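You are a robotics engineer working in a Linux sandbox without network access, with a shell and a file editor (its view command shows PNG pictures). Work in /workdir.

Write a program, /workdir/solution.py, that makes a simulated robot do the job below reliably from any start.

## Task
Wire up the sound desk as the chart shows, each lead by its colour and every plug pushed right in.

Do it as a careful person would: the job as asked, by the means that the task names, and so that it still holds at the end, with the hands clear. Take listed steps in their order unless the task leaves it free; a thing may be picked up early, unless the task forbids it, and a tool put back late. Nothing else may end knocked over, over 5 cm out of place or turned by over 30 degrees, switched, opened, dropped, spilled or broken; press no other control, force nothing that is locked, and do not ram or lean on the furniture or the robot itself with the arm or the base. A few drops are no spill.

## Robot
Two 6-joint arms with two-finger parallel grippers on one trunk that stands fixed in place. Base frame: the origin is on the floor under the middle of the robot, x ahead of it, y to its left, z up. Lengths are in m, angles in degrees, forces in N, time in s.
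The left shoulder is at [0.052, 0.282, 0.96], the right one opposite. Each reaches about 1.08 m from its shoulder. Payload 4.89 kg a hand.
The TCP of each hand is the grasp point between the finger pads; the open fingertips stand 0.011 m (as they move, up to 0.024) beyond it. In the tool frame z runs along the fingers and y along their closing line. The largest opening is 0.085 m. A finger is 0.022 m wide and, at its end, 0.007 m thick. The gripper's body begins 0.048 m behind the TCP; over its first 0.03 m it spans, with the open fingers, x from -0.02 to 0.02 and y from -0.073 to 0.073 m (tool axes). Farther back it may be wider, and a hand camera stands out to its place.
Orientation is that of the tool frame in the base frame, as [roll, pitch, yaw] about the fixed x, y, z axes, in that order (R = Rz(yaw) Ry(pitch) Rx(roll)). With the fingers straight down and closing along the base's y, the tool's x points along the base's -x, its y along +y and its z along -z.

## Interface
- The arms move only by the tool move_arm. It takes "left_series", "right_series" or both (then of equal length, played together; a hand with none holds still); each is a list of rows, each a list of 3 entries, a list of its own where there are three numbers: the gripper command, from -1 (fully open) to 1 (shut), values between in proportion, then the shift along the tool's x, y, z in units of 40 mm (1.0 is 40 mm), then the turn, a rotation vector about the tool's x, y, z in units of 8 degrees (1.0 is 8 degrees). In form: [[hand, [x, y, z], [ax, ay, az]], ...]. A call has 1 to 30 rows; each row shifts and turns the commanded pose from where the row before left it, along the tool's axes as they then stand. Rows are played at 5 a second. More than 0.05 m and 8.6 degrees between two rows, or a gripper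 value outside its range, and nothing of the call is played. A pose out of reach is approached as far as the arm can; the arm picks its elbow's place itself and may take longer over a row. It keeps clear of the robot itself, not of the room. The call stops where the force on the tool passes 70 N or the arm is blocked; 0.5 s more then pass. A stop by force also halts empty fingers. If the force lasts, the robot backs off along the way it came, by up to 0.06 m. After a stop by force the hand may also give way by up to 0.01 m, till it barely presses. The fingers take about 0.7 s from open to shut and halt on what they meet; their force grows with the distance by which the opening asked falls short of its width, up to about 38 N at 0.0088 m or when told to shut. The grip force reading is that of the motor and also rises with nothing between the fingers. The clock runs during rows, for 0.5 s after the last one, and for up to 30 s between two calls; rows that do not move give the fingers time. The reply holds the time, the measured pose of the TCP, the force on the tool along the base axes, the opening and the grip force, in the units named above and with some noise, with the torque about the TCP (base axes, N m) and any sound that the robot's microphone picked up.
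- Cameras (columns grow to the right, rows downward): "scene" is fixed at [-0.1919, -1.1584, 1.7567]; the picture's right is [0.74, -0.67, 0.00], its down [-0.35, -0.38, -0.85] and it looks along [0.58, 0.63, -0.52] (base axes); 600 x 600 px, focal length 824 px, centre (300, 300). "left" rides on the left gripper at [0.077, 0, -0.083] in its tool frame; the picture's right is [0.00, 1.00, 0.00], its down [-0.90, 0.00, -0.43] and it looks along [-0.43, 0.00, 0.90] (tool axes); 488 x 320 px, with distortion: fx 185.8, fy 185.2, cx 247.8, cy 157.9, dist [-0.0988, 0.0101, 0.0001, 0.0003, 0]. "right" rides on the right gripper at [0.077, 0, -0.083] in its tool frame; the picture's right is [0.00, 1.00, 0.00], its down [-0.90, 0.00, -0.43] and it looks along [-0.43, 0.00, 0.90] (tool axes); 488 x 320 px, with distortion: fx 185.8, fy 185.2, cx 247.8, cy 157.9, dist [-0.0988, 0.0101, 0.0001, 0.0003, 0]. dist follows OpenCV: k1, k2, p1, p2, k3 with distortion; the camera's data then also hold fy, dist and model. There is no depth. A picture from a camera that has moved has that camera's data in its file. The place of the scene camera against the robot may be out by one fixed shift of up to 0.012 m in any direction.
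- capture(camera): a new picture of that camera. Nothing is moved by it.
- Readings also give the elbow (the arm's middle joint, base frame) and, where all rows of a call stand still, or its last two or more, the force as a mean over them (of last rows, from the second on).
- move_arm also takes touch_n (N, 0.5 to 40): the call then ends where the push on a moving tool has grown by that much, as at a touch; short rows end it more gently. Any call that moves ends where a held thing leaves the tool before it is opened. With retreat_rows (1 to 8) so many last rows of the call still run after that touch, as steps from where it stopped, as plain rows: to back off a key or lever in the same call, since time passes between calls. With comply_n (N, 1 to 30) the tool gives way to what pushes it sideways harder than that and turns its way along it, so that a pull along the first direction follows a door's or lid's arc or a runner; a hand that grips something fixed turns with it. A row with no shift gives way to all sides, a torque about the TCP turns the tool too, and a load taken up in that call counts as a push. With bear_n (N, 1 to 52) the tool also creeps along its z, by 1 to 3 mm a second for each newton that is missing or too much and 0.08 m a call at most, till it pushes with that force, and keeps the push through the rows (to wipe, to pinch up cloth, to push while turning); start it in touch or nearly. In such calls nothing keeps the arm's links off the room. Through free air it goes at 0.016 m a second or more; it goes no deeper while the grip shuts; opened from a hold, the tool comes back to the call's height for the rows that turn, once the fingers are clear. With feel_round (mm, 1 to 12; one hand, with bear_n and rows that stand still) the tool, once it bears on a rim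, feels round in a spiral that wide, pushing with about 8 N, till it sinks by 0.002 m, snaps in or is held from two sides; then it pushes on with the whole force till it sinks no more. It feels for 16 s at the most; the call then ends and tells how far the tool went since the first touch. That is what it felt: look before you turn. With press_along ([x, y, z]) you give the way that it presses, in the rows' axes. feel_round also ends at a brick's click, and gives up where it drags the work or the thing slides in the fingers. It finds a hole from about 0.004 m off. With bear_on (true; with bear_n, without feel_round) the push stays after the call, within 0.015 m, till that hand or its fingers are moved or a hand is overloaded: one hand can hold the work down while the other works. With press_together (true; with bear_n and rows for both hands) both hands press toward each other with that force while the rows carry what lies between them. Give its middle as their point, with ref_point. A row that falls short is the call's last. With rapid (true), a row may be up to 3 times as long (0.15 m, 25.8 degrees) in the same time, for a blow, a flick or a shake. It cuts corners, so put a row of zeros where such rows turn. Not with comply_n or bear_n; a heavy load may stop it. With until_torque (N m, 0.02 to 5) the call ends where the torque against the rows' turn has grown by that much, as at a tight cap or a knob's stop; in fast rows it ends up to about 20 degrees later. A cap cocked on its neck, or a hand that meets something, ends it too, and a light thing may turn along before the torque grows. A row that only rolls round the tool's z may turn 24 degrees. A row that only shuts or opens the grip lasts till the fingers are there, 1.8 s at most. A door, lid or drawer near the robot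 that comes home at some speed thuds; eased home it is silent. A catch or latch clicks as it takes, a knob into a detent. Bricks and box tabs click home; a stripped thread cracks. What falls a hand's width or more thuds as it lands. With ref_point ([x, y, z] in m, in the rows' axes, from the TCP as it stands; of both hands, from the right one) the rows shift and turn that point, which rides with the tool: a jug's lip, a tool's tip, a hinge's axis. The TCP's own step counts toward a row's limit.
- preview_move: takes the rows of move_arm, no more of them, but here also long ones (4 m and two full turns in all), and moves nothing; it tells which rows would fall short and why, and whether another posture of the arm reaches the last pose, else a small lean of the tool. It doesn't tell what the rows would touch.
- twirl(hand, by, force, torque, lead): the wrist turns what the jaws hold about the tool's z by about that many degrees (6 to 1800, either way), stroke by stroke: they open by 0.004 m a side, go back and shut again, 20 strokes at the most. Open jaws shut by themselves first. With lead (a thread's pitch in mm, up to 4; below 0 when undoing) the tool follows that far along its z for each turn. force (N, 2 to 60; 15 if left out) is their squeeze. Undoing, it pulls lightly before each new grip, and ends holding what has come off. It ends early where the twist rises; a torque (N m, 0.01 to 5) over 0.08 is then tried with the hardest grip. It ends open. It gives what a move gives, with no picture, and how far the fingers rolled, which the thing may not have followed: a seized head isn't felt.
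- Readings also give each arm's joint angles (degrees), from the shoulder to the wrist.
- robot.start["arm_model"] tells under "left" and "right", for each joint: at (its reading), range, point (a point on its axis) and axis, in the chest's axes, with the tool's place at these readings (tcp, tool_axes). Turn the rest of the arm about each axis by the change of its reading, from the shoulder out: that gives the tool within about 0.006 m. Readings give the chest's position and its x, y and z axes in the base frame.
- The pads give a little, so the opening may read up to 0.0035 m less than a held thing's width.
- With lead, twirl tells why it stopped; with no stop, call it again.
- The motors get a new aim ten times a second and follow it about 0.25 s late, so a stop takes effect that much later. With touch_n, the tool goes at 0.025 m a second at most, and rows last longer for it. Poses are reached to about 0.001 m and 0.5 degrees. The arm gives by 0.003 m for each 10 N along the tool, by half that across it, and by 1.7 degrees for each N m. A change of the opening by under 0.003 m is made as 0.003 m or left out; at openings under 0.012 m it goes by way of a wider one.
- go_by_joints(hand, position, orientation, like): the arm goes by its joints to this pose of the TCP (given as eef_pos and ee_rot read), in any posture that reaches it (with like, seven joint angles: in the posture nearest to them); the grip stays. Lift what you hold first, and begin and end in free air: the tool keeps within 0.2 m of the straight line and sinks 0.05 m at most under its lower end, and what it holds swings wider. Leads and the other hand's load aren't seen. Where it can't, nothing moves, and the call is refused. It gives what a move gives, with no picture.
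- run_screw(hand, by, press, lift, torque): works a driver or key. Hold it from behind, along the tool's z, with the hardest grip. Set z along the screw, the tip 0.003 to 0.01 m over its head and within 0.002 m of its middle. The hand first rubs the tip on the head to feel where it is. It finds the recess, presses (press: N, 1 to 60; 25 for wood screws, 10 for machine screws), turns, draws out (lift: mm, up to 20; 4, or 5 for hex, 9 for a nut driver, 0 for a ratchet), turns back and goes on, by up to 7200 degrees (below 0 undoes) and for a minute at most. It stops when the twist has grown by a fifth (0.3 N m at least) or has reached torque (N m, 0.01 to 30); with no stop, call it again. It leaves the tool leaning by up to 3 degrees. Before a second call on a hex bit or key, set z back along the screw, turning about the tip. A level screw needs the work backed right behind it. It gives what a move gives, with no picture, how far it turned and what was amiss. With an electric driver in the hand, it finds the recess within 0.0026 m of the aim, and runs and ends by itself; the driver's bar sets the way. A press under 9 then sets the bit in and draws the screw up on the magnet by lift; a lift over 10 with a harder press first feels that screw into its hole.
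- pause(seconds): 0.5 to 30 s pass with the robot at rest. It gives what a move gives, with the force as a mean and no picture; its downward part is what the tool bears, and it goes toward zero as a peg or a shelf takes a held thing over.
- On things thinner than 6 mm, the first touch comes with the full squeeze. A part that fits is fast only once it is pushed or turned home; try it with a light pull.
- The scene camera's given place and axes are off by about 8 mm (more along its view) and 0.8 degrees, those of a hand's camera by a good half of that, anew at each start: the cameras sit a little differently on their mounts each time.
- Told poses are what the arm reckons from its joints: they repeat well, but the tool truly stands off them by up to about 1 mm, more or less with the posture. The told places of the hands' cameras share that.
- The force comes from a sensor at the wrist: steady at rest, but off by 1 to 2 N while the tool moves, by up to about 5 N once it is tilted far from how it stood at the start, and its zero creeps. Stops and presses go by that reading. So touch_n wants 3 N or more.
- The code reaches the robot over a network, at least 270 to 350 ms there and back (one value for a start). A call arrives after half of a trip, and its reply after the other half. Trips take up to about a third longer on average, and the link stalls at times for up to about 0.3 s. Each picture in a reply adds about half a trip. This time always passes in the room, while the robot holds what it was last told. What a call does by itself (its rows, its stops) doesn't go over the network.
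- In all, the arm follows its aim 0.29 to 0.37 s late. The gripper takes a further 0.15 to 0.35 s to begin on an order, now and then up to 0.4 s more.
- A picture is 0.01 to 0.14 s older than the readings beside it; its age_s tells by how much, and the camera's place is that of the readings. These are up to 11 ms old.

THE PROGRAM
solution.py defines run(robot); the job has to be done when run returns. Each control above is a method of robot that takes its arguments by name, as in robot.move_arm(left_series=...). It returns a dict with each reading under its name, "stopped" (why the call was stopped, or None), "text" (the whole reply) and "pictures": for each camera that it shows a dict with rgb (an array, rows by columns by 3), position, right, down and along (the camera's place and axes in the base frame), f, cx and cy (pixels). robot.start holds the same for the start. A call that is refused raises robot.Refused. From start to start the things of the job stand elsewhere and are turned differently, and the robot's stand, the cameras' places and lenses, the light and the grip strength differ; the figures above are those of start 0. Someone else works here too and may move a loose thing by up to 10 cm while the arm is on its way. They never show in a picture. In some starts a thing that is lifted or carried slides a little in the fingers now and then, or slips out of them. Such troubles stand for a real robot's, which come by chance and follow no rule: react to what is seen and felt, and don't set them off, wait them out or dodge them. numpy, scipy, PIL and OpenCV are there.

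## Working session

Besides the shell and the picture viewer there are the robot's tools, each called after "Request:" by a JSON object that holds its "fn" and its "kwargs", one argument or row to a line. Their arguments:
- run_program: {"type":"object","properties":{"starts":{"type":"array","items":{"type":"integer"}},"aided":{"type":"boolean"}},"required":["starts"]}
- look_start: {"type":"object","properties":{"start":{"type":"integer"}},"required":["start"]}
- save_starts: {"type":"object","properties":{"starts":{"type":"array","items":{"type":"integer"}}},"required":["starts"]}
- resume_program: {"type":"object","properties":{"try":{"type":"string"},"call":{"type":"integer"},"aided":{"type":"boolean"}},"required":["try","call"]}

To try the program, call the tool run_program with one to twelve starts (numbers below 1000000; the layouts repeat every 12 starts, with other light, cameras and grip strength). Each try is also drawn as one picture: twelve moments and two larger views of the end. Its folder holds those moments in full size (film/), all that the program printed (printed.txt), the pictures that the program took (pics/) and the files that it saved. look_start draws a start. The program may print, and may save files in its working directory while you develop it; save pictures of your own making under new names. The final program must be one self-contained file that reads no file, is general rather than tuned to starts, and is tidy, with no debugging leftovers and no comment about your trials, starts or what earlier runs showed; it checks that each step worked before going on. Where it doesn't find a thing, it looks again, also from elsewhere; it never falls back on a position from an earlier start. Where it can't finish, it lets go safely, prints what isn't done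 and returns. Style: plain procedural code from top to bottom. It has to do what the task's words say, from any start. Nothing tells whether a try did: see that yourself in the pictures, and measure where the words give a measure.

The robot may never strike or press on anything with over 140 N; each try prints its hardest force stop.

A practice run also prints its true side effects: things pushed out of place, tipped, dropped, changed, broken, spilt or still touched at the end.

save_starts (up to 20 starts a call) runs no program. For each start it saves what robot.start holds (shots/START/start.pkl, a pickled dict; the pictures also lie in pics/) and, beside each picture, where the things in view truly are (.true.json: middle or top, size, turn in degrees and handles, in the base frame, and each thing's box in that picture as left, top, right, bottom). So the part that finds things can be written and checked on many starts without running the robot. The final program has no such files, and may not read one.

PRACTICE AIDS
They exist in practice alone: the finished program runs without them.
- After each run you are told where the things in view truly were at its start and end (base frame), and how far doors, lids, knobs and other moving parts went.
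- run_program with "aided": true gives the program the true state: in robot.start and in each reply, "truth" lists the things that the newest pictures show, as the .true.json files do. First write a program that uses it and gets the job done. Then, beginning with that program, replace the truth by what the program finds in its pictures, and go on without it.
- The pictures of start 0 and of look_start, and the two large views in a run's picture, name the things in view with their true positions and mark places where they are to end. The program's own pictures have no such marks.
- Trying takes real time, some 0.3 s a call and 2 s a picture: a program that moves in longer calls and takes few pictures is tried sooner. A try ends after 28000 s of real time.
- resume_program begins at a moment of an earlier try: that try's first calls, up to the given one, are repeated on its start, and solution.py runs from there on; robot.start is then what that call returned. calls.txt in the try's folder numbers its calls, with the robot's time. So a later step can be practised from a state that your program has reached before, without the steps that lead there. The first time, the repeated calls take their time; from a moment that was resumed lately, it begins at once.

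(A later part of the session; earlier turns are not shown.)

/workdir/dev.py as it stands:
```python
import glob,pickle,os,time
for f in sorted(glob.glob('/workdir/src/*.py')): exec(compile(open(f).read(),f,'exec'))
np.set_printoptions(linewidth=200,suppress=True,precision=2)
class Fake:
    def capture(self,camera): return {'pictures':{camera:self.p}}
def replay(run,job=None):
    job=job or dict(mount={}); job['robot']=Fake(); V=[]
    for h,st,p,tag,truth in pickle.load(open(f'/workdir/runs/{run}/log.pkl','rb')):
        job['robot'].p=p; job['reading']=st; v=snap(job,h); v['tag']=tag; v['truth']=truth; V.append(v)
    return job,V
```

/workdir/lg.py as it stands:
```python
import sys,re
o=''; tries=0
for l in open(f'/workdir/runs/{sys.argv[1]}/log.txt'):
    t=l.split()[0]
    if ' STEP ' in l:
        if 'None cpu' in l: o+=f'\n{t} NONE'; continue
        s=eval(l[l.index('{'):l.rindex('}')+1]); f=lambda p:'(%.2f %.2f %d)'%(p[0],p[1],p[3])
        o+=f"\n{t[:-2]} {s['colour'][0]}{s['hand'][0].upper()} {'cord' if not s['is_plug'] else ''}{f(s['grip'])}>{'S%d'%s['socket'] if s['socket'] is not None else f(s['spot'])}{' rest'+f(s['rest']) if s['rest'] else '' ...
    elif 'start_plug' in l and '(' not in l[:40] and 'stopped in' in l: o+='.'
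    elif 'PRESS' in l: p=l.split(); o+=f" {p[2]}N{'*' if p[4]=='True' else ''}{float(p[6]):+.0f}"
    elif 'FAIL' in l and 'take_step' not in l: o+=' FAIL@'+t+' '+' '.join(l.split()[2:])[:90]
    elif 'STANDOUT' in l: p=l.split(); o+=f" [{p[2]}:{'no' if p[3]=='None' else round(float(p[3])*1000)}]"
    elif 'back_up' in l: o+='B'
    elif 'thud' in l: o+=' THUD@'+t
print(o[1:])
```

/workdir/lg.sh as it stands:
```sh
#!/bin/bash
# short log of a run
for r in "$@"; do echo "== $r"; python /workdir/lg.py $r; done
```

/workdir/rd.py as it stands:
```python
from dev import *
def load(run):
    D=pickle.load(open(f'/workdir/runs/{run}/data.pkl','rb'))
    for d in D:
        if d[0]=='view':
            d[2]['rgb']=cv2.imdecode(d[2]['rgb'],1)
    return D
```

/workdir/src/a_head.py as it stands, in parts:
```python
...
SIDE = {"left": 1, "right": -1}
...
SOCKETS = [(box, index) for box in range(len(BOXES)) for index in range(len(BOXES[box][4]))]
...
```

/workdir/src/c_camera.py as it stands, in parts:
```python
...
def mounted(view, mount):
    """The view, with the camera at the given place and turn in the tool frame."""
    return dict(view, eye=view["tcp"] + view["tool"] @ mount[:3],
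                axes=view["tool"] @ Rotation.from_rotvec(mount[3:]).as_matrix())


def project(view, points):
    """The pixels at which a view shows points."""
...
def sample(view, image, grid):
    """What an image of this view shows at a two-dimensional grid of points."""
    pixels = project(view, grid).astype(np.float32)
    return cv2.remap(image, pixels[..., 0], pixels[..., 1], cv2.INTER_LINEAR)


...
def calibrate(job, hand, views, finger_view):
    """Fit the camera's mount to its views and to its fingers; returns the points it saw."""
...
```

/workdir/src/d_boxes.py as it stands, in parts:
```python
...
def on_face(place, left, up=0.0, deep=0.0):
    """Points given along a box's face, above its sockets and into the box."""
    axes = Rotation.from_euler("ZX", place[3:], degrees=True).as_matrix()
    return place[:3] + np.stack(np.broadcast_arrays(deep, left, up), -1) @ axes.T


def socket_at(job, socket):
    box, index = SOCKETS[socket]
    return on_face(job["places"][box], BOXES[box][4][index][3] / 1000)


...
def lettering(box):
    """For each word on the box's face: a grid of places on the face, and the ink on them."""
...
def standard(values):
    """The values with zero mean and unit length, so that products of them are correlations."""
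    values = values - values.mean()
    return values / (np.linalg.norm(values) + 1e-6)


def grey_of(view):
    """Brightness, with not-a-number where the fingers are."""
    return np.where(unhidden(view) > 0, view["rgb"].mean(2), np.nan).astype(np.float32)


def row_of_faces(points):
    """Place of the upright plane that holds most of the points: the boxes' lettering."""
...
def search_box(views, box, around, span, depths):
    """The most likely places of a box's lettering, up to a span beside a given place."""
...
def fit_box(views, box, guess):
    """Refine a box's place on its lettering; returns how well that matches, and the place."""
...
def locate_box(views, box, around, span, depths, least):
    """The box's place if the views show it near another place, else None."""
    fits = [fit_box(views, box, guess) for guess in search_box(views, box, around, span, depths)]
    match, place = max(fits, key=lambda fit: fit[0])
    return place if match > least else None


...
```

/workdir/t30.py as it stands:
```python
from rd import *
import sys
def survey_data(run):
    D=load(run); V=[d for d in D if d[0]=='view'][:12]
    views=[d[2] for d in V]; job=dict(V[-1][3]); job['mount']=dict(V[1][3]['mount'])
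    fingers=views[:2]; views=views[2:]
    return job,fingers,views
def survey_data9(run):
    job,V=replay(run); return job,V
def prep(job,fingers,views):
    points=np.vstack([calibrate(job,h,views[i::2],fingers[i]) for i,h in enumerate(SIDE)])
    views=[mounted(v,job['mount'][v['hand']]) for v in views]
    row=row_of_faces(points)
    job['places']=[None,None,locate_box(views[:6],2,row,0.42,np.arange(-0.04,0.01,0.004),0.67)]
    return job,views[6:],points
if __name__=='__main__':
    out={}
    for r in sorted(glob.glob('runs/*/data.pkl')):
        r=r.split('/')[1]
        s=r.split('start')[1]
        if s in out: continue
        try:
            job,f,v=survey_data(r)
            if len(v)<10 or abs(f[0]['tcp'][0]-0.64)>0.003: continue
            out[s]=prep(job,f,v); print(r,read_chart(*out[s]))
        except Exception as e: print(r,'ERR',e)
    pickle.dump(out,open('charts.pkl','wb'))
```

Request:
{"fn": "run_program", "kwargs": {
  "starts": [108,109,110,111,112,113,114,115,116,117,118,119]
}}

```text
start 108: the program ran to its end; ended at 1028 s after 555 calls; force stops 0; side effects: none; picture: runs/025_start108/film.png
truly, at the start (base frame, m): yellow lead middle [0.846, -0.263, 0.743]; yellow plug middle [0.831, -0.071, 0.747], turned 5.0 degrees; yellow plug middle [0.858, -0.456, 0.747], turned -177.0 degrees; green lead middle [0.661, 0.204, 0.743]; green plug middle [0.692, 0.394, 0.747], turned -6.0 degrees; green plug middle [0.631, 0.013, 0.747], turned 130.0 degrees; blue lead middle [0.809, 0.229, 0.745]; blue plug middle [0.818, 0.422, 0.747], turned 173.0 degrees; blue plug middle [0.804, 0.036, 0.747], turned -8.0 degrees; red lead middle [0.664, -0.15, 0.743]; red plug middle [0.668, 0.043, 0.747], turned -1.0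 degrees; red plug middle [0.659, -0.343, 0.747], turned 178.0 degrees; purple lead middle [0.806, 0.206, 0.743]; purple plug middle [0.864, 0.389, 0.747], turned -17.0 degrees; purple plug middle [0.748, 0.023, 0.747], turned 165.0 degrees; studio speaker middle [0.918, -0.267, 0.808], turned -94.0 degrees
truly, at the end (base frame, m): yellow lead middle [0.759, 0.167, 0.76]; yellow plug middle [0.861, 0.082, 0.774], turned 91.0 degrees; yellow plug middle [0.861, 0.241, 0.774], turned 90.0 degrees; green lead middle [0.756, 0.087, 0.757]; green plug middle [0.861, 0.152, 0.774], turned -90.0 degrees; green plug middle [0.861, 0.04, 0.774], turned 97.0 degrees; blue lead middle [0.754, -0.061, 0.761]; blue plug middle [0.861, -0.105, 0.774], turned 90.0 degrees; blue plug middle [0.861, -0.002, 0.774], turned 90.0 degrees; red lead middle [0.755, -0.088, 0.758]; red plug middle [0.861, -0.147, 0.774], turned 87.0 degrees; red plug middle [0.861, -0.044, 0.774], turned -91.0 degrees; purple lead middle [0.753, -0.231, 0.758]; purple plug middle [0.859, -0.265, 0.774], turned 93.0 degrees; purple plug middle [0.861, -0.189, 0.774], turned -88.0 degrees
All plugs are in.
seated 10 steps 12 clock 1027.4

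start 109: the program ran to its end; ended at 1023 s after 536 calls; force stops 0; side effects: none; picture: runs/025_start109/film.png
truly, at the start (base frame, m): yellow lead middle [0.8, -0.255, 0.743]; yellow plug middle [0.805, -0.062, 0.747], turned -1.0 degrees; yellow plug middle [0.792, -0.448, 0.747], turned 178.0 degrees; green lead middle [0.652, 0.196, 0.743]; green plug middle [0.66, 0.389, 0.747], turned 1.0 degrees; green plug middle [0.644, 0.003, 0.747], turned 137.0 degrees; blue lead middle [0.83, 0.16, 0.743]; blue plug middle [0.823, 0.352, 0.747], turned -178.0 degrees; blue plug middle [0.839, -0.033, 0.747], turned 3.0 degrees; red lead middle [0.612, -0.166, 0.743]; red plug middle [0.605, 0.027, 0.747], turned 2.0 degrees; red plug middle [0.617, -0.359, 0.747], turned -179.0 degrees; purple lead middle [0.765, 0.123, 0.743]; purple plug middle [0.771, 0.316, 0.747], turned -1.0 degrees; purple plug middle [0.757, -0.07, 0.747], turned 177.0 degrees; wireless receiver middle [0.92, 0.23, 0.802], turned -90.0 degrees
truly, at the end (base frame, m): yellow lead middle [0.757, 0.163, 0.76]; yellow plug middle [0.861, 0.23, 0.774], turned -90.0 degrees; yellow plug middle [0.861, 0.082, 0.774], turned -110.0 degrees; green lead middle [0.756, 0.088, 0.757]; green plug middle [0.861, 0.153, 0.774], turned -90.0 degrees; green plug middle [0.861, 0.04, 0.774], turned -95.0 degrees; blue lead middle [0.754, -0.062, 0.76]; blue plug middle [0.861, -0.105, 0.774], turned 88.0 degrees; blue plug middle [0.861, -0.002, 0.774], turned 90.0 degrees; red lead middle [0.754, -0.088, 0.758]; red plug middle [0.861, -0.044, 0.774], turned -89.0 degrees; red plug middle [0.861, -0.147, 0.774], turned -91.0 degrees; purple lead middle [0.753, -0.234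, 0.759]; purple plug middle [0.861, -0.189, 0.774], turned -91.0 degrees; purple plug middle [0.861, -0.263, 0.774], turned -89.0 degrees
All plugs are in.
seated 10 steps 12 clock 1023.1

start 110: the program ran to its end; ended at 1161 s after 608 calls; force stops 0; side effects: none; picture: runs/025_start110/film.png
truly, at the start (base frame, m): yellow lead middle [0.856, -0.325, 0.747]; yellow plug middle [0.796, -0.145, 0.747], turned 0.0 degrees; yellow plug middle [0.897, -0.51, 0.747], turned -172.0 degrees; green lead middle [0.721, 0.209, 0.743]; green plug middle [0.724, 0.397, 0.747], turned -170.0 degrees; green plug middle [0.683, 0.022, 0.747], turned -7.0 degrees; blue lead middle [0.841, 0.177, 0.743]; blue plug middle [0.844, 0.37, 0.747], turned 179.0 degrees; blue plug middle [0.84, -0.016, 0.747], turned 0.0 degrees; red lead middle [0.657, -0.234, 0.743]; red plug middle [0.629, -0.042, 0.747], turned 8.0 degrees; red plug middle [0.682, -0.425, 0.747], turned -173.0 degrees; purple lead middle [0.707, 0.21, 0.745]; purple plug middle [0.68, 0.402, 0.747], turned -175.0 degrees; purple plug middle [0.745, 0.021, 0.747], turned 13.0 degrees; studio speaker middle [0.901, -0.265, 0.81], turned -87.0 degrees
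truly, at the end (base frame, m): yellow lead middle [0.759, 0.174, 0.761]; yellow plug middle [0.861, 0.247, 0.774], turned 102.0 degrees; yellow plug middle [0.861, 0.082, 0.774], turned 55.0 degrees; green lead middle [0.756, 0.088, 0.757]; green plug middle [0.861, 0.152, 0.774], turned 89.0 degrees; green plug middle [0.861, 0.04, 0.774], turned -157.0 degrees; blue lead middle [0.754, -0.061, 0.76]; blue plug middle [0.861, -0.105, 0.774], turned 89.0 degrees; blue plug middle [0.861, -0.002, 0.774], turned 90.0 degrees; red lead middle [0.754, -0.087, 0.758]; red plug middle [0.861, -0.044, 0.774], turned -88.0 degrees; red plug middle [0.861, -0.147, 0.774], turned -90.0 degrees; purple lead middle [0.753, -0.254, 0.758]; purple plug middle [0.861, -0.189, 0.774], turned -88.0 degrees; purple plug middle [0.857, -0.293, 0.774], turned -82.0 degrees
! 1039.4 press  stopped in row 1 (left hand): the held thing left the tool; the commanded pose is now the measured one
All plugs are in.
seated 10 steps 12 clock 1160.9

start 111: the program ran to its end; ended at 1061 s after 565 calls; force stops 0; side effects: none; picture: runs/025_start111/film.png
truly, at the start (base frame, m): yellow lead middle [0.838, -0.174, 0.743]; yellow plug middle [0.789, 0.013, 0.747], turned 15.0 degrees; yellow plug middle [0.884, -0.361, 0.747], turned -166.0 degrees; green lead middle [0.641, 0.235, 0.743]; green plug middle [0.649, 0.428, 0.747], turned 1.0 degrees; green plug middle [0.634, 0.042, 0.747], turned 137.0 degrees; blue lead middle [0.825, 0.33, 0.743]; blue plug middle [0.849, 0.521, 0.747], turned 173.0 degrees; blue plug middle [0.803, 0.138, 0.747], turned -6.0 degrees; red lead middle [0.76, -0.195, 0.743]; red plug middle [0.706, -0.01, 0.747], turned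 17.0 degrees; red plug middle [0.812, -0.381, 0.747], turned -165.0 degrees; purple lead middle [0.766, 0.353, 0.743]; purple plug middle [0.775, 0.546, 0.747], turned -2.0 degrees; purple plug middle [0.756, 0.161, 0.747], turned 177.0 degrees; studio speaker middle [0.913, -0.171, 0.808], turned -90.0 degrees
truly, at the end (base frame, m): yellow lead middle [0.757, 0.262, 0.761]; yellow plug middle [0.861, 0.182, 0.774], turned -92.0 degrees; yellow plug middle [0.861, 0.33, 0.774], turned 88.0 degrees; green lead middle [0.756, 0.187, 0.757]; green plug middle [0.861, 0.252, 0.774], turned -90.0 degrees; green plug middle [0.861, 0.14, 0.774], turned -97.0 degrees; blue lead middle [0.755, 0.039, 0.76]; blue plug middle [0.861, 0.098, 0.774], turned 88.0 degrees; blue plug middle [0.861, -0.005, 0.774], turned -92.0 degrees; red lead middle [0.754, 0.012, 0.759]; red plug middle [0.861, 0.056, 0.774], turned -88.0 degrees; red plug middle [0.861, -0.047, 0.774], turned -90.0 degrees; purple lead middle [0.754, -0.136, 0.758]; purple plug middle [0.861, -0.171, 0.774], turned 95.0 degrees; purple plug middle [0.861, -0.089, 0.774], turned -91.0 degrees
All plugs are in.
seated 10 steps 12 clock 1060.5

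start 112: the program ran to its end; ended at 1047 s after 566 calls; force stops 0; side effects: none; picture: runs/025_start112/film.png
truly, at the start (base frame, m): yellow lead middle [0.866, -0.37, 0.743]; yellow plug middle [0.828, -0.18, 0.747], turned 12.0 degrees; yellow plug middle [0.903, -0.559, 0.747], turned -169.0 degrees; green lead middle [0.691, 0.147, 0.743]; green plug middle [0.702, 0.339, 0.747], turned 0.0 degrees; green plug middle [0.681, -0.046, 0.747], turned 136.0 degrees; blue lead middle [0.82, 0.155, 0.743]; blue plug middle [0.828, 0.348, 0.747], turned 178.0 degrees; blue plug middle [0.815, -0.037, 0.747], turned -1.0 degrees; red lead middle [0.63, -0.25, 0.743]; red plug middle [0.632, -0.057, 0.747], turned 0.0 degrees; red plug middle [0.626, -0.443, 0.747], turned 179.0 degrees; purple lead middle [0.773, 0.118, 0.743]; purple plug middle [0.764, 0.311, 0.747], turned 3.0 degrees; purple plug middle [0.781, -0.075, 0.747], turned -178.0 degrees; studio speaker middle [0.92, -0.313, 0.808], turned -90.0 degrees
truly, at the end (base frame, m): yellow lead middle [0.757, 0.113, 0.759]; yellow plug middle [0.861, 0.18, 0.774], turned -91.0 degrees; yellow plug middle [0.861, 0.032, 0.774], turned -93.0 degrees; green lead middle [0.756, 0.037, 0.757]; green plug middle [0.861, 0.102, 0.774], turned -91.0 degrees; green plug middle [0.861, -0.01, 0.774], turned 98.0 degrees; blue lead middle [0.754, -0.112, 0.759]; blue plug middle [0.861, -0.155, 0.774], turned 90.0 degrees; blue plug middle [0.861, -0.052, 0.774], turned 90.0 degrees; red lead middle [0.755, -0.138, 0.758]; red plug middle [0.861, -0.197, 0.774], turned 72.0 degrees; red plug middle [0.861, -0.094, 0.774], turned -92.0 degrees; purple lead middle [0.753,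 -0.285, 0.758]; purple plug middle [0.861, -0.239, 0.774], turned -67.0 degrees; purple plug middle [0.861, -0.313, 0.774], turned -88.0 degrees; studio speaker middle [0.921, -0.313, 0.808], turned -90.0 degrees
All plugs are in.
seated 10 steps 13 clock 1047.3

start 113: the program ran to its end; ended at 1051 s after 559 calls; force stops 0; side effects: none; picture: runs/025_start113/film.png
truly, at the start (base frame, m): yellow lead middle [0.806, -0.271, 0.743]; yellow plug middle [0.815, -0.078, 0.747], turned -2.0 degrees; yellow plug middle [0.795, -0.464, 0.747], turned 176.0 degrees; green lead middle [0.667, 0.199, 0.743]; green plug middle [0.688, 0.39, 0.747], turned -3.0 degrees; green plug middle [0.646, 0.007, 0.747], turned 133.0 degrees; blue lead middle [0.82, 0.265, 0.743]; blue plug middle [0.808, 0.458, 0.747], turned -177.0 degrees; blue plug middle [0.833, 0.073, 0.747], turned 4.0 degrees; red lead middle [0.66, -0.257, 0.743]; red plug middle [0.702, -0.068, 0.747], turned -12.0 degrees; red plug middle [0.615, -0.444, 0.747], turned 166.0 degrees; purple lead middle [0.773, 0.207, 0.743]; purple plug middle [0.75, 0.398, 0.747], turned 7.0 degrees; purple plug middle [0.794, 0.015, 0.747], turned -174.0 degrees; studio speaker middle [0.92, -0.263, 0.808], turned -90.0 degrees
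truly, at the end (base frame, m): yellow lead middle [0.758, 0.164, 0.76]; yellow plug middle [0.861, 0.234, 0.774], turned -94.0 degrees; yellow plug middle [0.861, 0.082, 0.774], turned 96.0 degrees; green lead middle [0.756, 0.088, 0.757]; green plug middle [0.861, 0.153, 0.774], turned -91.0 degrees; green plug middle [0.861, 0.04, 0.774], turned -121.0 degrees; blue lead middle [0.754, -0.063, 0.76]; blue plug middle [0.861, -0.105, 0.774], turned 89.0 degrees; blue plug middle [0.861, -0.002, 0.774], turned 90.0 degrees; red lead middle [0.755, -0.088, 0.758]; red plug middle [0.861, -0.147, 0.774], turned 88.0 degrees; red plug middle [0.861, -0.044, 0.774], turned -91.0 degrees; purple lead middle [0.754, -0.233, 0.758]; purple plug middle [0.861, -0.263, 0.774], turned 90.0 degrees; purple plug middle [0.861, -0.189, 0.774], turned 98.0 degrees
All plugs are in.
seated 10 steps 12 clock 1051.1

start 114: the program ran to its end; ended at 1039 s after 554 calls; force stops 0; side effects: none; picture: runs/025_start114/film.png
truly, at the start (base frame, m): yellow lead middle [0.686, -0.129, 0.743]; yellow plug middle [0.721, 0.055, 0.747], turned -23.0 degrees; yellow plug middle [0.703, -0.32, 0.747], turned -172.0 degrees; green lead middle [0.655, 0.143, 0.743]; green plug middle [0.673, 0.335, 0.747], turned -1.0 degrees; green plug middle [0.638, -0.05, 0.747], turned 169.0 degrees; blue lead middle [0.829, 0.222, 0.743]; blue plug middle [0.827, 0.415, 0.747], turned -179.0 degrees; blue plug middle [0.834, 0.029, 0.747], turned 2.0 degrees; red lead middle [0.737, -0.23, 0.743]; red plug middle [0.725, -0.038, 0.747], turned 3.0 degrees; red plug middle [0.746, -0.423, 0.747], turned -178.0 degrees; purple lead middle [0.766, 0.171, 0.743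]; purple plug middle [0.744, 0.362, 0.747], turned 7.0 degrees; purple plug middle [0.787, -0.022, 0.747], turned -174.0 degrees
truly, at the end (base frame, m): yellow lead middle [0.757, 0.163, 0.761]; yellow plug middle [0.861, 0.23, 0.774], turned -91.0 degrees; yellow plug middle [0.861, 0.082, 0.774], turned -97.0 degrees; green lead middle [0.753, 0.085, 0.757]; green plug middle [0.855, 0.152, 0.774], turned -91.0 degrees; green plug middle [0.861, 0.04, 0.774], turned -94.0 degrees; blue lead middle [0.754, -0.063, 0.76]; blue plug middle [0.861, -0.105, 0.774], turned 88.0 degrees; blue plug middle [0.861, -0.002, 0.774], turned 90.0 degrees; red lead middle [0.754, -0.088, 0.759]; red plug middle [0.861, -0.044, 0.774], turned -89.0 degrees; red plug middle [0.861, -0.147, 0.774], turned -90.0 degrees; purple lead middle [0.753, -0.235, 0.758]; purple plug middle [0.861, -0.189, 0.774], turned 98.0 degrees; purple plug middle [0.861, -0.266, 0.774], turned -88.0 degrees
All plugs are in.
seated 10 steps 12 clock 1038.9

start 115: the program ran to its end; ended at 1047 s after 564 calls; force stops 0; side effects: none; picture: runs/025_start115/film.png
truly, at the start (base frame, m): yellow lead middle [0.791, -0.287, 0.743]; yellow plug middle [0.789, -0.094, 0.747], turned 1.0 degrees; yellow plug middle [0.791, -0.48, 0.747], turned 180.0 degrees; green lead middle [0.688, 0.13, 0.743]; green plug middle [0.71, 0.322, 0.747], turned -4.0 degrees; green plug middle [0.665, -0.061, 0.747], turned 133.0 degrees; blue lead middle [0.845, 0.252, 0.743]; blue plug middle [0.867, 0.444, 0.747], turned 166.0 degrees; blue plug middle [0.844, 0.059, 0.747], turned 5.0 degrees; red lead middle [0.727, -0.217, 0.743]; red plug middle [0.717, -0.024, 0.747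], turned 3.0 degrees; red plug middle [0.735, -0.409, 0.747], turned -178.0 degrees; purple lead middle [0.804, 0.092, 0.743]; purple plug middle [0.779, 0.283, 0.747], turned 7.0 degrees; purple plug middle [0.83, -0.1, 0.747], turned -174.0 degrees; wireless receiver middle [0.92, 0.23, 0.802], turned -90.0 degrees
truly, at the end (base frame, m): yellow lead middle [0.754, 0.162, 0.76]; yellow plug middle [0.855, 0.23, 0.774], turned -92.0 degrees; yellow plug middle [0.861, 0.082, 0.774], turned -98.0 degrees; green lead middle [0.756, 0.087, 0.757]; green plug middle [0.861, 0.152, 0.774], turned -90.0 degrees; green plug middle [0.861, 0.04, 0.774], turned 115.0 degrees; blue lead middle [0.755, -0.064, 0.76]; blue plug middle [0.861, -0.105, 0.774], turned 82.0 degrees; blue plug middle [0.861, -0.002, 0.774], turned 90.0 degrees; red lead middle [0.754, -0.088, 0.758]; red plug middle [0.861, -0.044, 0.774], turned -88.0 degrees; red plug middle [0.861, -0.147, 0.774], turned -90.0 degrees; purple lead middle [0.753, -0.237, 0.759]; purple plug middle [0.861, -0.189, 0.774], turned -89.0 degrees; purple plug middle [0.861, -0.269, 0.774], turned -90.0 degrees
All plugs are in.
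seated 10 steps 12 clock 1047.3

start 116: the program ran to its end; ended at 1044 s after 536 calls; force stops 0; side effects: none; picture: runs/025_start116/film.png
truly, at the start (base frame, m): yellow lead middle [0.818, -0.272, 0.743]; yellow plug middle [0.819, -0.079, 0.747], turned 0.0 degrees; yellow plug middle [0.816, -0.465, 0.747], turned 179.0 degrees; green lead middle [0.68, 0.196, 0.743]; green plug middle [0.681, 0.389, 0.747], turned 3.0 degrees; green plug middle [0.679, 0.003, 0.747], turned 139.0 degrees; blue lead middle [0.837, 0.213, 0.743]; blue plug middle [0.857, 0.405, 0.747], turned 174.0 degrees; blue plug middle [0.818, 0.021, 0.747], turned -5.0 degrees; red lead middle [0.714, -0.301, 0.743]; red plug middle [0.755, -0.113, 0.747], turned -12.0 degrees; red plug middle [0.672, -0.49, 0.747], turned 167.0 degrees; purple lead middle [0.747, 0.268, 0.743]; purple plug middle [0.718, 0.459, 0.747], turned 9.0 degrees; purple plug middle [0.773, 0.077, 0.747], turned -172.0 degrees; studio speaker middle [0.92, -0.263, 0.808], turned -90.0 degrees
truly, at the end (base frame, m): yellow lead middle [0.758, 0.167, 0.76]; yellow plug middle [0.861, 0.239, 0.774], turned -91.0 degrees; yellow plug middle [0.861, 0.082, 0.774], turned -80.0 degrees; green lead middle [0.756, 0.088, 0.757]; green plug middle [0.861, 0.153, 0.774], turned -90.0 degrees; green plug middle [0.861, 0.04, 0.774], turned 98.0 degrees; blue lead middle [0.754, -0.061, 0.76]; blue plug middle [0.861, -0.105, 0.774], turned 89.0 degrees; blue plug middle [0.861, -0.002, 0.774], turned 90.0 degrees; red lead middle [0.755, -0.088, 0.757]; red plug middle [0.861, -0.147, 0.774], turned 86.0 degrees; red plug middle [0.861, -0.044, 0.774], turned -92.0 degrees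; purple lead middle [0.753, -0.235, 0.758]; purple plug middle [0.861, -0.189, 0.774], turned -83.0 degrees; purple plug middle [0.861, -0.263, 0.774], turned -89.0 degrees
All plugs are in.
seated 10 steps 12 clock 1043.9

start 117: the program ran to its end; ended at 1048 s after 556 calls; force stops 0; side effects: none; picture: runs/025_start117/film.png
truly, at the start (base frame, m): yellow lead middle [0.821, -0.317, 0.743]; yellow plug middle [0.805, -0.124, 0.747], turned 5.0 degrees; yellow plug middle [0.835, -0.509, 0.747], turned -176.0 degrees; green lead middle [0.622, 0.176, 0.743]; green plug middle [0.634, 0.369, 0.747], turned 0.0 degrees; green plug middle [0.61, -0.017, 0.747], turned 136.0 degrees; blue lead middle [0.818, 0.159, 0.743]; blue plug middle [0.822, 0.352, 0.747], turned 178.0 degrees; blue plug middle [0.816, -0.034, 0.747], turned 0.0 degrees; red lead middle [0.738, -0.272, 0.743]; red plug middle [0.71, -0.08, 0.747], turned 9.0 degrees; red plug middle [0.764, -0.463, 0.747], turned -173.0 degrees; purple lead middle [0.841, 0.252, 0.743]; purple plug middle [0.849, 0.445, 0.747], turned -2.0 degrees; purple plug middle [0.833, 0.059, 0.747], turned 177.0 degrees; wireless receiver middle [0.9, 0.234, 0.802], turned -90.0 degrees
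truly, at the end (base frame, m): yellow lead middle [0.758, 0.165, 0.76]; yellow plug middle [0.861, 0.234, 0.774], turned -90.0 degrees; yellow plug middle [0.861, 0.082, 0.774], turned -93.0 degrees; green lead middle [0.756, 0.087, 0.757]; green plug middle [0.861, 0.152, 0.774], turned -90.0 degrees; green plug middle [0.861, 0.04, 0.774], turned -106.0 degrees; blue lead middle [0.754, -0.062, 0.76]; blue plug middle [0.861, -0.105, 0.774], turned 87.0 degrees; blue plug middle [0.861, -0.002, 0.774], turned 88.0 degrees; red lead middle [0.754, -0.088, 0.758]; red plug middle [0.861, -0.044, 0.774], turned -89.0 degrees; red plug middle [0.861, -0.147, 0.774], turned -90.0 degrees; purple lead middle [0.753, -0.238, 0.759]; purple plug middle [0.861, -0.189, 0.774], turned -90.0 degrees; purple plug middle [0.861, -0.263, 0.774], turned -89.0 degrees
All plugs are in.
seated 10 steps 12 clock 1048.3

start 118: the program ran to its end; ended at 1041 s after 546 calls; force stops 0; side effects: none; picture: runs/025_start118/film.png
truly, at the start (base frame, m): yellow lead middle [0.821, -0.163, 0.743]; yellow plug middle [0.786, 0.027, 0.747], turned 11.0 degrees; yellow plug middle [0.853, -0.353, 0.747], turned -171.0 degrees; green lead middle [0.614, 0.224, 0.743]; green plug middle [0.605, 0.417, 0.747], turned 6.0 degrees; green plug middle [0.623, 0.032, 0.747], turned 142.0 degrees; blue lead middle [0.847, 0.328, 0.743]; blue plug middle [0.892, 0.516, 0.747], turned 167.0 degrees; blue plug middle [0.807, 0.139, 0.747], turned -12.0 degrees; red lead middle [0.685, -0.171, 0.743]; red plug middle [0.707, 0.021, 0.747], turned -6.0 degrees; red plug middle [0.662, -0.362, 0.747], turned 173.0 degrees; purple lead middle [0.79, 0.349, 0.743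]; purple plug middle [0.823, 0.539, 0.747], turned -10.0 degrees; purple plug middle [0.754, 0.159, 0.747], turned 169.0 degrees; wireless receiver middle [0.92, 0.33, 0.802], turned -90.0 degrees
truly, at the end (base frame, m): yellow lead middle [0.757, 0.262, 0.762]; yellow plug middle [0.861, 0.182, 0.774], turned -92.0 degrees; yellow plug middle [0.861, 0.33, 0.774], turned 85.0 degrees; green lead middle [0.753, 0.188, 0.758]; green plug middle [0.861, 0.14, 0.774], turned -85.0 degrees; green plug middle [0.857, 0.252, 0.774], turned 88.0 degrees; blue lead middle [0.755, 0.039, 0.759]; blue plug middle [0.861, 0.098, 0.774], turned 89.0 degrees; blue plug middle [0.861, -0.005, 0.774], turned -91.0 degrees; red lead middle [0.755, 0.012, 0.758]; red plug middle [0.861, -0.047, 0.774], turned -65.0 degrees; red plug middle [0.861, 0.056, 0.774], turned -92.0 degrees; purple lead middle [0.754, -0.133, 0.758]; purple plug middle [0.861, -0.163, 0.774], turned 90.0 degrees; purple plug middle [0.861, -0.089, 0.774], turned 93.0 degrees
All plugs are in.
seated 10 steps 12 clock 1040.6

start 119: the program ran to its end; ended at 1229 s after 655 calls; force stops 0; side effects: none; picture: runs/025_start119/film.png
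truly, at the start (base frame, m): yellow lead middle [0.786, -0.394, 0.743]; yellow plug middle [0.77, -0.201, 0.747], turned 5.0 degrees; yellow plug middle [0.8, -0.586, 0.747], turned -176.0 degrees; green lead middle [0.657, 0.041, 0.743]; green plug middle [0.699, 0.229, 0.747], turned -9.0 degrees; green plug middle [0.615, -0.147, 0.747], turned 127.0 degrees; blue lead middle [0.804, 0.038, 0.743]; blue plug middle [0.802, 0.231, 0.747], turned -180.0 degrees; blue plug middle [0.808, -0.155, 0.747], turned 1.0 degrees; red lead middle [0.701, -0.278, 0.743]; red plug middle [0.71, -0.085, 0.747], turned -2.0 degrees; red plug middle [0.691, -0.47, 0.747], turned 177.0 degrees; purple lead middle [0.764, 0.157, 0.743]; purple plug middle [0.773, 0.349, 0.747], turned -2.0 degrees; purple plug middle [0.753, -0.036, 0.747], turned 176.0 degrees; studio speaker middle [0.92, -0.363, 0.808], turned -90.0 degrees
truly, at the end (base frame, m): yellow lead middle [0.758, 0.064, 0.76]; yellow plug middle [0.861, 0.135, 0.774], turned -90.0 degrees; yellow plug middle [0.861, -0.018, 0.774], turned -91.0 degrees; green lead middle [0.756, -0.013, 0.757]; green plug middle [0.861, 0.052, 0.774], turned -90.0 degrees; green plug middle [0.861, -0.06, 0.774], turned 130.0 degrees; blue lead middle [0.755, -0.16, 0.76]; blue plug middle [0.861, -0.102, 0.774], turned -92.0 degrees; blue plug middle [0.861, -0.205, 0.774], turned 89.0 degrees; red lead middle [0.755, -0.188, 0.758]; red plug middle [0.861, -0.247, 0.774], turned 87.0 degrees; red plug middle [0.861, -0.144, 0.774], turned -92.0 degrees; purple lead middle [0.754, -0.332, 0.758]; purple plug middle [0.861, -0.363, 0.774], turned 97.0 degrees; purple plug middle [0.861, -0.289, 0.774], turned -93.0 degrees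; studio speaker middle [0.921, -0.363, 0.808], turned -90.0 degrees
Setback: the JINGLES is not found
Setback: the JINGLES is not found
All plugs are in.
seated 10 steps 12 clock 1228.8
```

```bash
cd /workdir; for s in 114 115 118; do ./lg.sh 025_start$s | tail -1 | grep -o '\[0.*'; done; cat > t34.py <<'E'
from rd import *
import sys
ims=[]
for s,sock in ((114,1),(115,0),(118,1)):
    D=load(f'025_start{s}'); V=[d for d in D if d[0]=='view'][-6:]; job=dict(V[-1][3]); views=[d[2] for d in V]
    box=SOCKETS[sock][0]
    f=locate_box(views,box,job['places'][box],0.008,np.arange(-0.012,0.012,0.003),0.55); print(s,job['places'][box][:3]*1000,f[:3]*1000)
    job['places'][box]=f
    for k in (sock,2):
        p=socket_at(job,k)
        v=sorted(views,key=lambda v:abs(abs(v['eye'][1]-p[1])-0.1))[0]
        x,y=project(v,p).round().astype(int)
        ims.append(cv2.resize(cv2.getRectSubPix(v['rgb'],(90,70),(float(x),float(y)))[::-1,::-1,::-1],None,fx=4,fy=4,interpolation=cv2.INTER_CUBIC))
cv2.imwrite('v/a.png',np.vstack([np.hstack(ims[0::2]),np.hstack(ims[1::2])]))
E
python t34.py
cat > t35.py <<'E'
from t30 import *
import multiprocessing as mp
def one(r):
    job,fingers,views=survey_data(r)
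    points=np.vstack([calibrate(job,h,views[i::2],fingers[i]) for i,h in enumerate(SIDE)])
    views=[mounted(v,job['mount'][v['hand']]) for v in views]
    row=row_of_faces(points); o=[]
    for box in range(5):
        fits=sorted([fit_box(views[:6],box,g) for g in search_box(views[:6],box,row,0.42,np.arange(-0.04,0.01,0.004))],key=lambda f:-f[0])
        other=[f[0] for f in fits if abs(f[1][1]-fits[0][1][1])>0.01]
        o.append('%.2f/%.2f y%4d'%(fits[0][0],max(other,default=0),fits[0][1][1]*1000))
    return r,' | '.join(o),row
with mp.Pool(4) as p:
    for r in p.imap(one,[r.split('/')[1] for r in sorted(glob.glob('runs/025*/data.pkl'))]): print(*r)
E
OMP_NUM_THREADS=1 python t35.py
```

```text
[0:1] [1:-1] [2:0] [3:0] [4:1] [5:0] [6:0] [7:1] [8:0] [9:1]
[0:1] [1:1] [2:1] [3:0] [4:1] [5:1] [6:1] [7:0] [8:0] [9:0]
[0:0] [1:-1] [2:0] [3:0] [4:1] [5:-1] [6:-1] [7:1] [8:1] [9:-2]
114 [865.8  151.76 773.85] [859.87 151.66 774.18]
115 [865.23 229.99 773.36] [859.03 230.11 774.42]
118 [866.59 251.79 773.5 ] [862.67 252.16 774.19]
025_start108 0.82/0.64 y 233 | 0.80/0.00 y 151 | 0.82/0.00 y  18 | 0.84/0.00 y-146 | 0.85/0.61 y-263 [ 0.87 -0.05  0.77 -0.5   0.  ]
025_start109 0.83/0.00 y 230 | 0.82/0.56 y 152 | 0.85/0.00 y  19 | 0.83/0.00 y-147 | 0.82/0.00 y-263 [0.87 0.02 0.77 0.   0.  ]
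025_start110 0.85/0.57 y 235 | 0.81/0.00 y 151 | 0.84/0.00 y  18 | 0.81/0.00 y-146 | 0.88/0.57 y-269 [0.86 0.03 0.77 0.5  0.  ]
025_start111 0.87/0.00 y 330 | 0.82/0.00 y 252 | 0.85/0.00 y 119 | 0.78/0.00 y -47 | 0.81/0.00 y-172 [0.87 0.14 0.77 0.   0.  ]
025_start112 0.84/0.00 y 180 | 0.78/0.00 y 102 | 0.85/0.00 y -31 | 0.84/0.00 y-197 | 0.89/0.00 y-313 [ 0.87 -0.08  0.77  0.    0.  ]
025_start113 0.77/0.00 y 231 | 0.73/0.00 y 151 | 0.76/0.00 y  20 | 0.85/0.00 y-145 | 0.86/0.50 y-261 [ 0.86 -0.04  0.77  0.    0.  ]
025_start114 0.87/0.00 y 229 | 0.83/0.00 y 151 | 0.88/0.00 y  18 | 0.85/0.00 y-147 | 0.84/0.00 y-271 [ 0.86 -0.05  0.77  0.    0.  ]
025_start115 0.84/0.00 y 230 | 0.81/0.00 y 152 | 0.87/0.00 y  19 | 0.88/0.00 y-146 | 0.88/0.00 y-268 [0.86 0.02 0.77 0.   0.  ]
025_start116 0.82/0.00 y 239 | 0.76/0.56 y 152 | 0.86/0.00 y  18 | 0.86/0.00 y-147 | 0.85/0.46 y-262 [ 0.87 -0.05  0.77  0.    0.  ]
025_start117 0.86/0.00 y 233 | 0.81/0.00 y 151 | 0.86/0.00 y  18 | 0.87/0.00 y-147 | 0.88/0.00 y-263 [ 0.86 -0.04  0.77  0.    0.  ]
025_start118 0.90/0.61 y 329 | 0.85/0.00 y 251 | 0.88/0.00 y 118 | 0.86/0.00 y -47 | 0.84/0.00 y-163 [0.86 0.11 0.77 0.   0.  ]
025_start119 0.78/0.00 y 130 | 0.67/0.00 y  54 | 0.77/0.00 y -79 | 0.83/0.00 y-246 | 0.84/0.58 y-361 [ 0.87 -0.14  0.77  0.    0.  ]
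```

View /workdir/v/a.png

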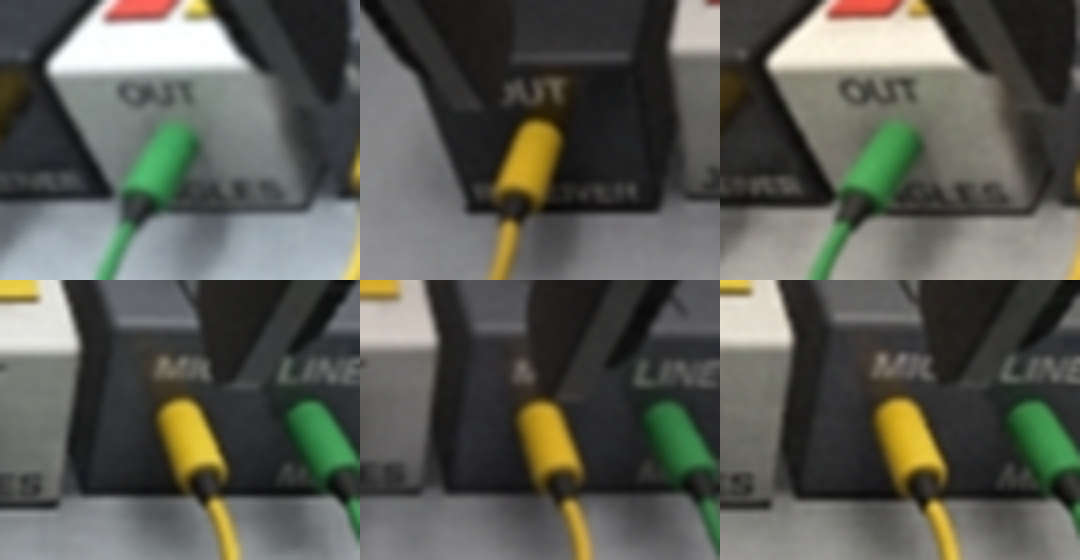

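```bash
cd /workdir && cat > t36.py <<'E'
from t30 import *
job,fingers,views=survey_data('025_start119')
points=np.vstack([calibrate(job,h,views[i::2],fingers[i]) for i,h in enumerate(SIDE)])
views=[mounted(v,job['mount'][v['hand']]) for v in views][:6]
row=row_of_faces(points)
m,place=max([fit_box(views,1,g) for g in search_box(views,1,row,0.42,np.arange(-0.04,0.01,0.004))],key=lambda f:f[0]); print(m,place*[1000,1000,1000,1,1])
ims=[]
for v in views:
    grey=grey_of(v); o=[]
    for lefts,ups,ink in lettering(1):
        p=on_face(place,lefts,ups); d=np.linalg.norm(p.mean((0,1))-v['eye'])
        o.append((round(d,2),bool(sample(v,grey,p).min()>0),round(float((standard(sample(v,np.nan_to_num(grey),p))*standard(ink)).sum()),2)))
    print(v['hand'],v['tcp'],o)
    l,u=np.meshgrid(np.arange(0.06,-0.06,-0.0004),np.arange(0.04,-0.04,-0.0004)); ims.append(sample(v,v['rgb'],on_face(place,l,u))[...,::-1])
cv2.imwrite('v/a.png',np.vstack([np.hstack(ims[0::2]),np.hstack(ims[1::2])]))
E
python t36.py; grep "fit " runs/025*/log.txt | awk '{print $NF}' | paste - - - | awk '{m=$1; if($2>m)m=$2; if($3>m)m=$3; print m}' | sort -n | head -8 | xargs
```

```text
0.6673540180802433 [865.92  54.4  774.41   0.2    0.43]
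left [0.78 0.28 0.86] [(np.float64(0.33), True, 0.05), (np.float64(0.32), True, 0.31)]
right [0.78 0.   0.86] [(np.float64(0.25), True, 0.71), (np.float64(0.23), True, 0.97)]
left [0.78 0.14 0.86] [(np.float64(0.26), True, 0.13), (np.float64(0.24), False, 0.19)]
right [ 0.78 -0.14  0.86] [(np.float64(0.32), True, 0.69), (np.float64(0.3), True, 0.92)]
left [ 0.78 -0.    0.86] [(np.float64(0.26), True, 0.25), (np.float64(0.23), True, 0.18)]
right [ 0.78 -0.28  0.86] [(np.float64(0.42), True, 0.52), (np.float64(0.4), False, 0.19)]
0.22 0.79 0.80 0.80 0.81 0.81 0.81 0.82
```

View /workdir/v/a.png

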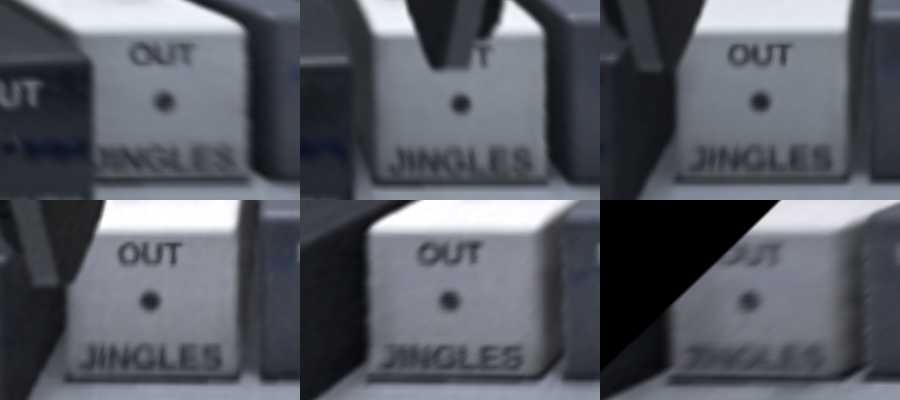

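```bash
cd /workdir && for s in 108 109 110 111 112 113 114 115 116 117 118 119; do echo -n "$s: "; ./lg.sh 025_start$s | tail -n +2 | sed -E 's/^[0-9]+ (..).* c[0-9]+\.[0-9]/\1/; s/ [0-9]+N[+-][0-9]+/,/g; s/ [0-9]+N\*[+-][0-9]+/*/g; s/\[[0-9]:(-?[0-9a-z]+)\]/\1/g' | xargs; done; ./lg.sh 025_start112 025_start110| cut -c1-150; grep -h BOX runs/025_start119/log.txt runs/025_start113/log.txt | cut -c1-70
```

```text
108: rR..,,* rR..,,* gL..,,* gL.,,* bL..,,* bL..,,* yR yL.,,* yLB,B..,,* pL pR.,,* pR.,,* 0 3 -1 -2 -1 0 3 3 1 1
109: rR.,,* rR.,,* gL.,,* gL..,,* yR yL.,,* yL.,,* bL.,,* bL.,,* pL pR..,,* pR..,,* 1 0 1 -2 1 0 0 0 -1 1
110: rR..,,,* rR.,,* gL..,,* gR.,,* pL pR.,,* pRB,B...,,,,* bL.,,* bL..,,* yR yL.,,* yLB,B.,,* 1 0 0 0 0 0 0 1 0 no 0,
111: gL..,,* gL.,,* rL..,,* rRB,B..,,* bL.,,* bR.,,* pL pR.,,* pRB,B.,,* yR yL.,,* yL.,,* -1 0 1 -1 0 0 -1 0 -2 -2
112: rR..,,* rR.,,* gL...,,,* gL.,,* pL pR.,,* pR.,,,* bL bR..,,* bL.,,* yR yL..,,* yL.,,,* 0 1 1 -1 1 1 0 0 0 1
113: rR.,,* rR.,,* gL..,,* gL..,,* bL.,,* bL..,,* pL pR.,,* pR.,,* yR yL.,,* yLB,B..,,* 1 1 0 2 2 0 3 3 0 0
114: gL..,,* gL.,,* yR yL..,,* yL..,,* rR..,,* rR.,,* bL..,,* bL..,,* pL pR..,,* pRB,B..,,* 1 -1 0 0 1 0 0 1 0 1
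115: gL..,,* gL..,,* rR..,,* rR.,,* bL.,,* bL..,,* yR yL..,,* yL..,.,,,* pL pR..,,* pRB,B.,,* 1 1 1 0 1 1 1 0 0 0
116: rR.,,* rR..,,* gL.,,* gL..,,* pL pR.,,* pR.,,* bL.,,* bL..,,* yR yL.,,* yL.,,* 2 1 0 -1 1 1 1 1 1 1
117: gL.,,* gL..,,* rR.,,* rR..,,* yR yL.,,* yLB,B.,,* pL pR.,,* pR.,,* bL..,,* bL..,,* 1 0 0 -1 1 1 0 0 -1 0
118: gL.,,* gL..,,* rR..,,* rR..,,* bL..,,* bR..,,* pL pR.,,* pR..,,* yR yL..,,* yL.,,* 0 -1 0 0 1 -1 -1 1 1 -2
119: FAIL@21.0 survey the JINGLES is not found FAIL@55.0 survey the JINGLES is not found gL..,,* gL.,,* rR.,,* rR.,,* yR.,,* yLB,B.,,* pL pR.,,* pR.,,* bL bR..,,* bL.,,* 0 1 1 1 1 1 3 5 3 3 0, 1, 0, 0,
== 025_start112
38 rR (0.63 -0.43 -90)>S5 rest(0.69 -0.37 -120) c8.5.. 8N-0 12N-2 19N*-1
135 rR (0.68 -0.35 -85)>S7 c0.1. 8N-0 13N-2 19N*-0
202 gL (0.68 -0.04 -94)>S3 rest(0.69 0.27 120) c9.0... 8N+8 13N+7 13N+0 16N*-1
307 gL (0.66 0.24 89)>S1 c0.1. 10N-1 12N-1 18N*-1
374 pL (0.76 0.30 91)>(0.65 -0.05 -90) rest(0.65 0.33 90) c11.1
429 pR (0.65 -0.05 -86)>S8 rest(0.69 -0.52 -120) c0.7. 12N-1 12N-1 15N*-0
527 pR (0.67 -0.51 -86)>S9 c0.3. 8N+7 11N+7 12N-1 16N*-0
595 bL (0.83 0.34 87)>(0.65 -0.05 -90) rest(0.65 0.33 90) c12.0
649 bR (0.65 -0.05 -88)>S6 rest(0.67 0.11 125) c1.1.. 10N-1 13N-0 16N*+0
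743 bL (0.65 0.10 93)>S4 c0.1. 11N-0 13N-1 15N*-1
809 yR (0.90 -0.55 -75)>(0.65 -0.05 90) rest(0.65 -0.43 -90) c12.4
864 yL (0.65 -0.05 89)>S2 rest(0.69 0.31 120) c0.7.. 8N-0 11N-0 19N*-0
960 yL (0.68 0.30 86)>S0 c0.1. 9N+8 12N+6 13N-1 17N*-1 [0:0] [1:1] [2:1] [3:-1] [4:1] [5:1] [6:0] [7:0] [8:0] [9:1]
== 025_start110
43 rR (0.63 -0.05 98)>S5 rest(0.69 -0.32 -120) c8.5.. 9N+7 12N+5 12N-2 18N*+1
153 rR (0.66 -0.30 -90)>S7 c0.1. 9N-1 13N-2 17N*-0
228 gL (0.72 0.39 100)>S1 rest(0.67 -0.11 -125) c10.9.. 10N+6 14N+0 17N*-1
335 gR (0.65 -0.10 -96)>S3 c0.1. 10N-1 11N-1 17N*-1
408 pL (0.68 0.40 89)>(0.65 0.00 -90) rest(0.65 0.38 90) c10.2
465 pR (0.65 -0.00 -86)>S8 rest(0.69 -0.47 -120) c0.7. 10N-1 12N-1 20N*-0
567 pR (0.68 -0.40 -62)>S9 c0.2B 22N+5B... 10N+10 13N+10 13N+8 12N+2 16N*-1
680 bL (0.84 0.36 88)>S6 rest(0.67 0.16 125) c11.0. 10N-1 11N-1 16N*-1
781 bL (0.64 0.15 99)>S4 c0.1.. 10N+1 11N-0 17N*+0
858 yR (0.90 -0.50 -84)>(0.65 0.00 90) rest(0.65 -0.38 -90) c12.4
916 yL (0.65 0.01 83)>S2 rest(0.69 0.36 120) c0.7. 9N-1 12N-1 17N*-1
1018 yL (0.68 0.33 71)>S0 c0.1B 19N-0B. 9N-0 14N-1 17N*-1 [0:1] [1:0] [2:0] [3:0] [4:0] [5:0] [6:0] [7:1] [8:0] [9:no] [9:0] 17N+1
 113.8 BOX 2 [864.585 -82.694 774.23   -0.005   0.435] cpu 0.8
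 216.9 BOX 1 [863.988  50.579 775.213   0.41    0.779] cpu 0.4
 288.7 BOX 2 [866.856 -79.778 774.792   0.383   0.293] cpu 0.9
 386.3 BOX 3 [ 866.366 -245.982  774.487    0.225    0.08 ] cpu 0.6
 458.0 BOX 2 [866.284 -79.473 775.183   0.168  -0.08 ] cpu 0.8
 564.3 BOX 0 [843.718 130.849 774.392   2.328   0.148] cpu 0.5
 591.3 BOX 0 [862.995 133.015 776.138   0.187   0.154] cpu 0.5
 718.8 BOX 3 [ 866.589 -246.057  774.923   -0.529   -0.265] cpu 0.8
 824.8 BOX 4 [ 867.092 -361.494  773.879    1.167    0.515] cpu 0.4
 952.1 BOX 3 [ 867.848 -246.091  774.102    0.068    0.093] cpu 0.8
1049.6 BOX 2 [865.098 -82.988 774.734  -0.316   0.29 ] cpu 0.8
1134.0 BOX 3 [ 867.231 -245.882  774.593    0.462    0.341] cpu 0.7
1158.1 BOX 3 [ 867.133 -245.921  774.763    0.306   -0.022] cpu 0.9
1182.3 BOX 3 [ 867.053 -245.875  774.576    0.006   -0.328] cpu 0.7
1206.5 BOX 4 [ 868.309 -361.749  773.851    0.531    0.308] cpu 0.5
  49.3 BOX 2 [864.784  19.889 774.988   0.246   0.219] cpu 0.7
 146.4 BOX 3 [ 864.802 -145.993  774.914   -0.092    0.179] cpu 0.8
 218.9 BOX 2 [864.568  17.821 773.92    1.153   0.48 ] cpu 0.9
 318.6 BOX 1 [864.078 151.725 773.869   0.749   0.739] cpu 0.4
 394.5 BOX 3 [ 865.063 -147.843  774.181    0.872    0.199] cpu 0.7
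 496.0 BOX 2 [864.869  18.181 773.841   0.591   0.255] cpu 0.8
 625.0 BOX 3 [ 865.937 -145.8    774.85     0.714    0.005] cpu 0.6
 726.0 BOX 4 [ 866.195 -261.648  774.066    0.894    0.515] cpu 0.4
 851.5 BOX 2 [863.981  18.498 774.638   0.43    0.288] cpu 0.7
 950.5 BOX 0 [852.701 231.66  774.124   1.678   0.163] cpu 0.6
 972.7 BOX 0 [865.339 232.871 773.664   0.02    0.276] cpu 0.6
```

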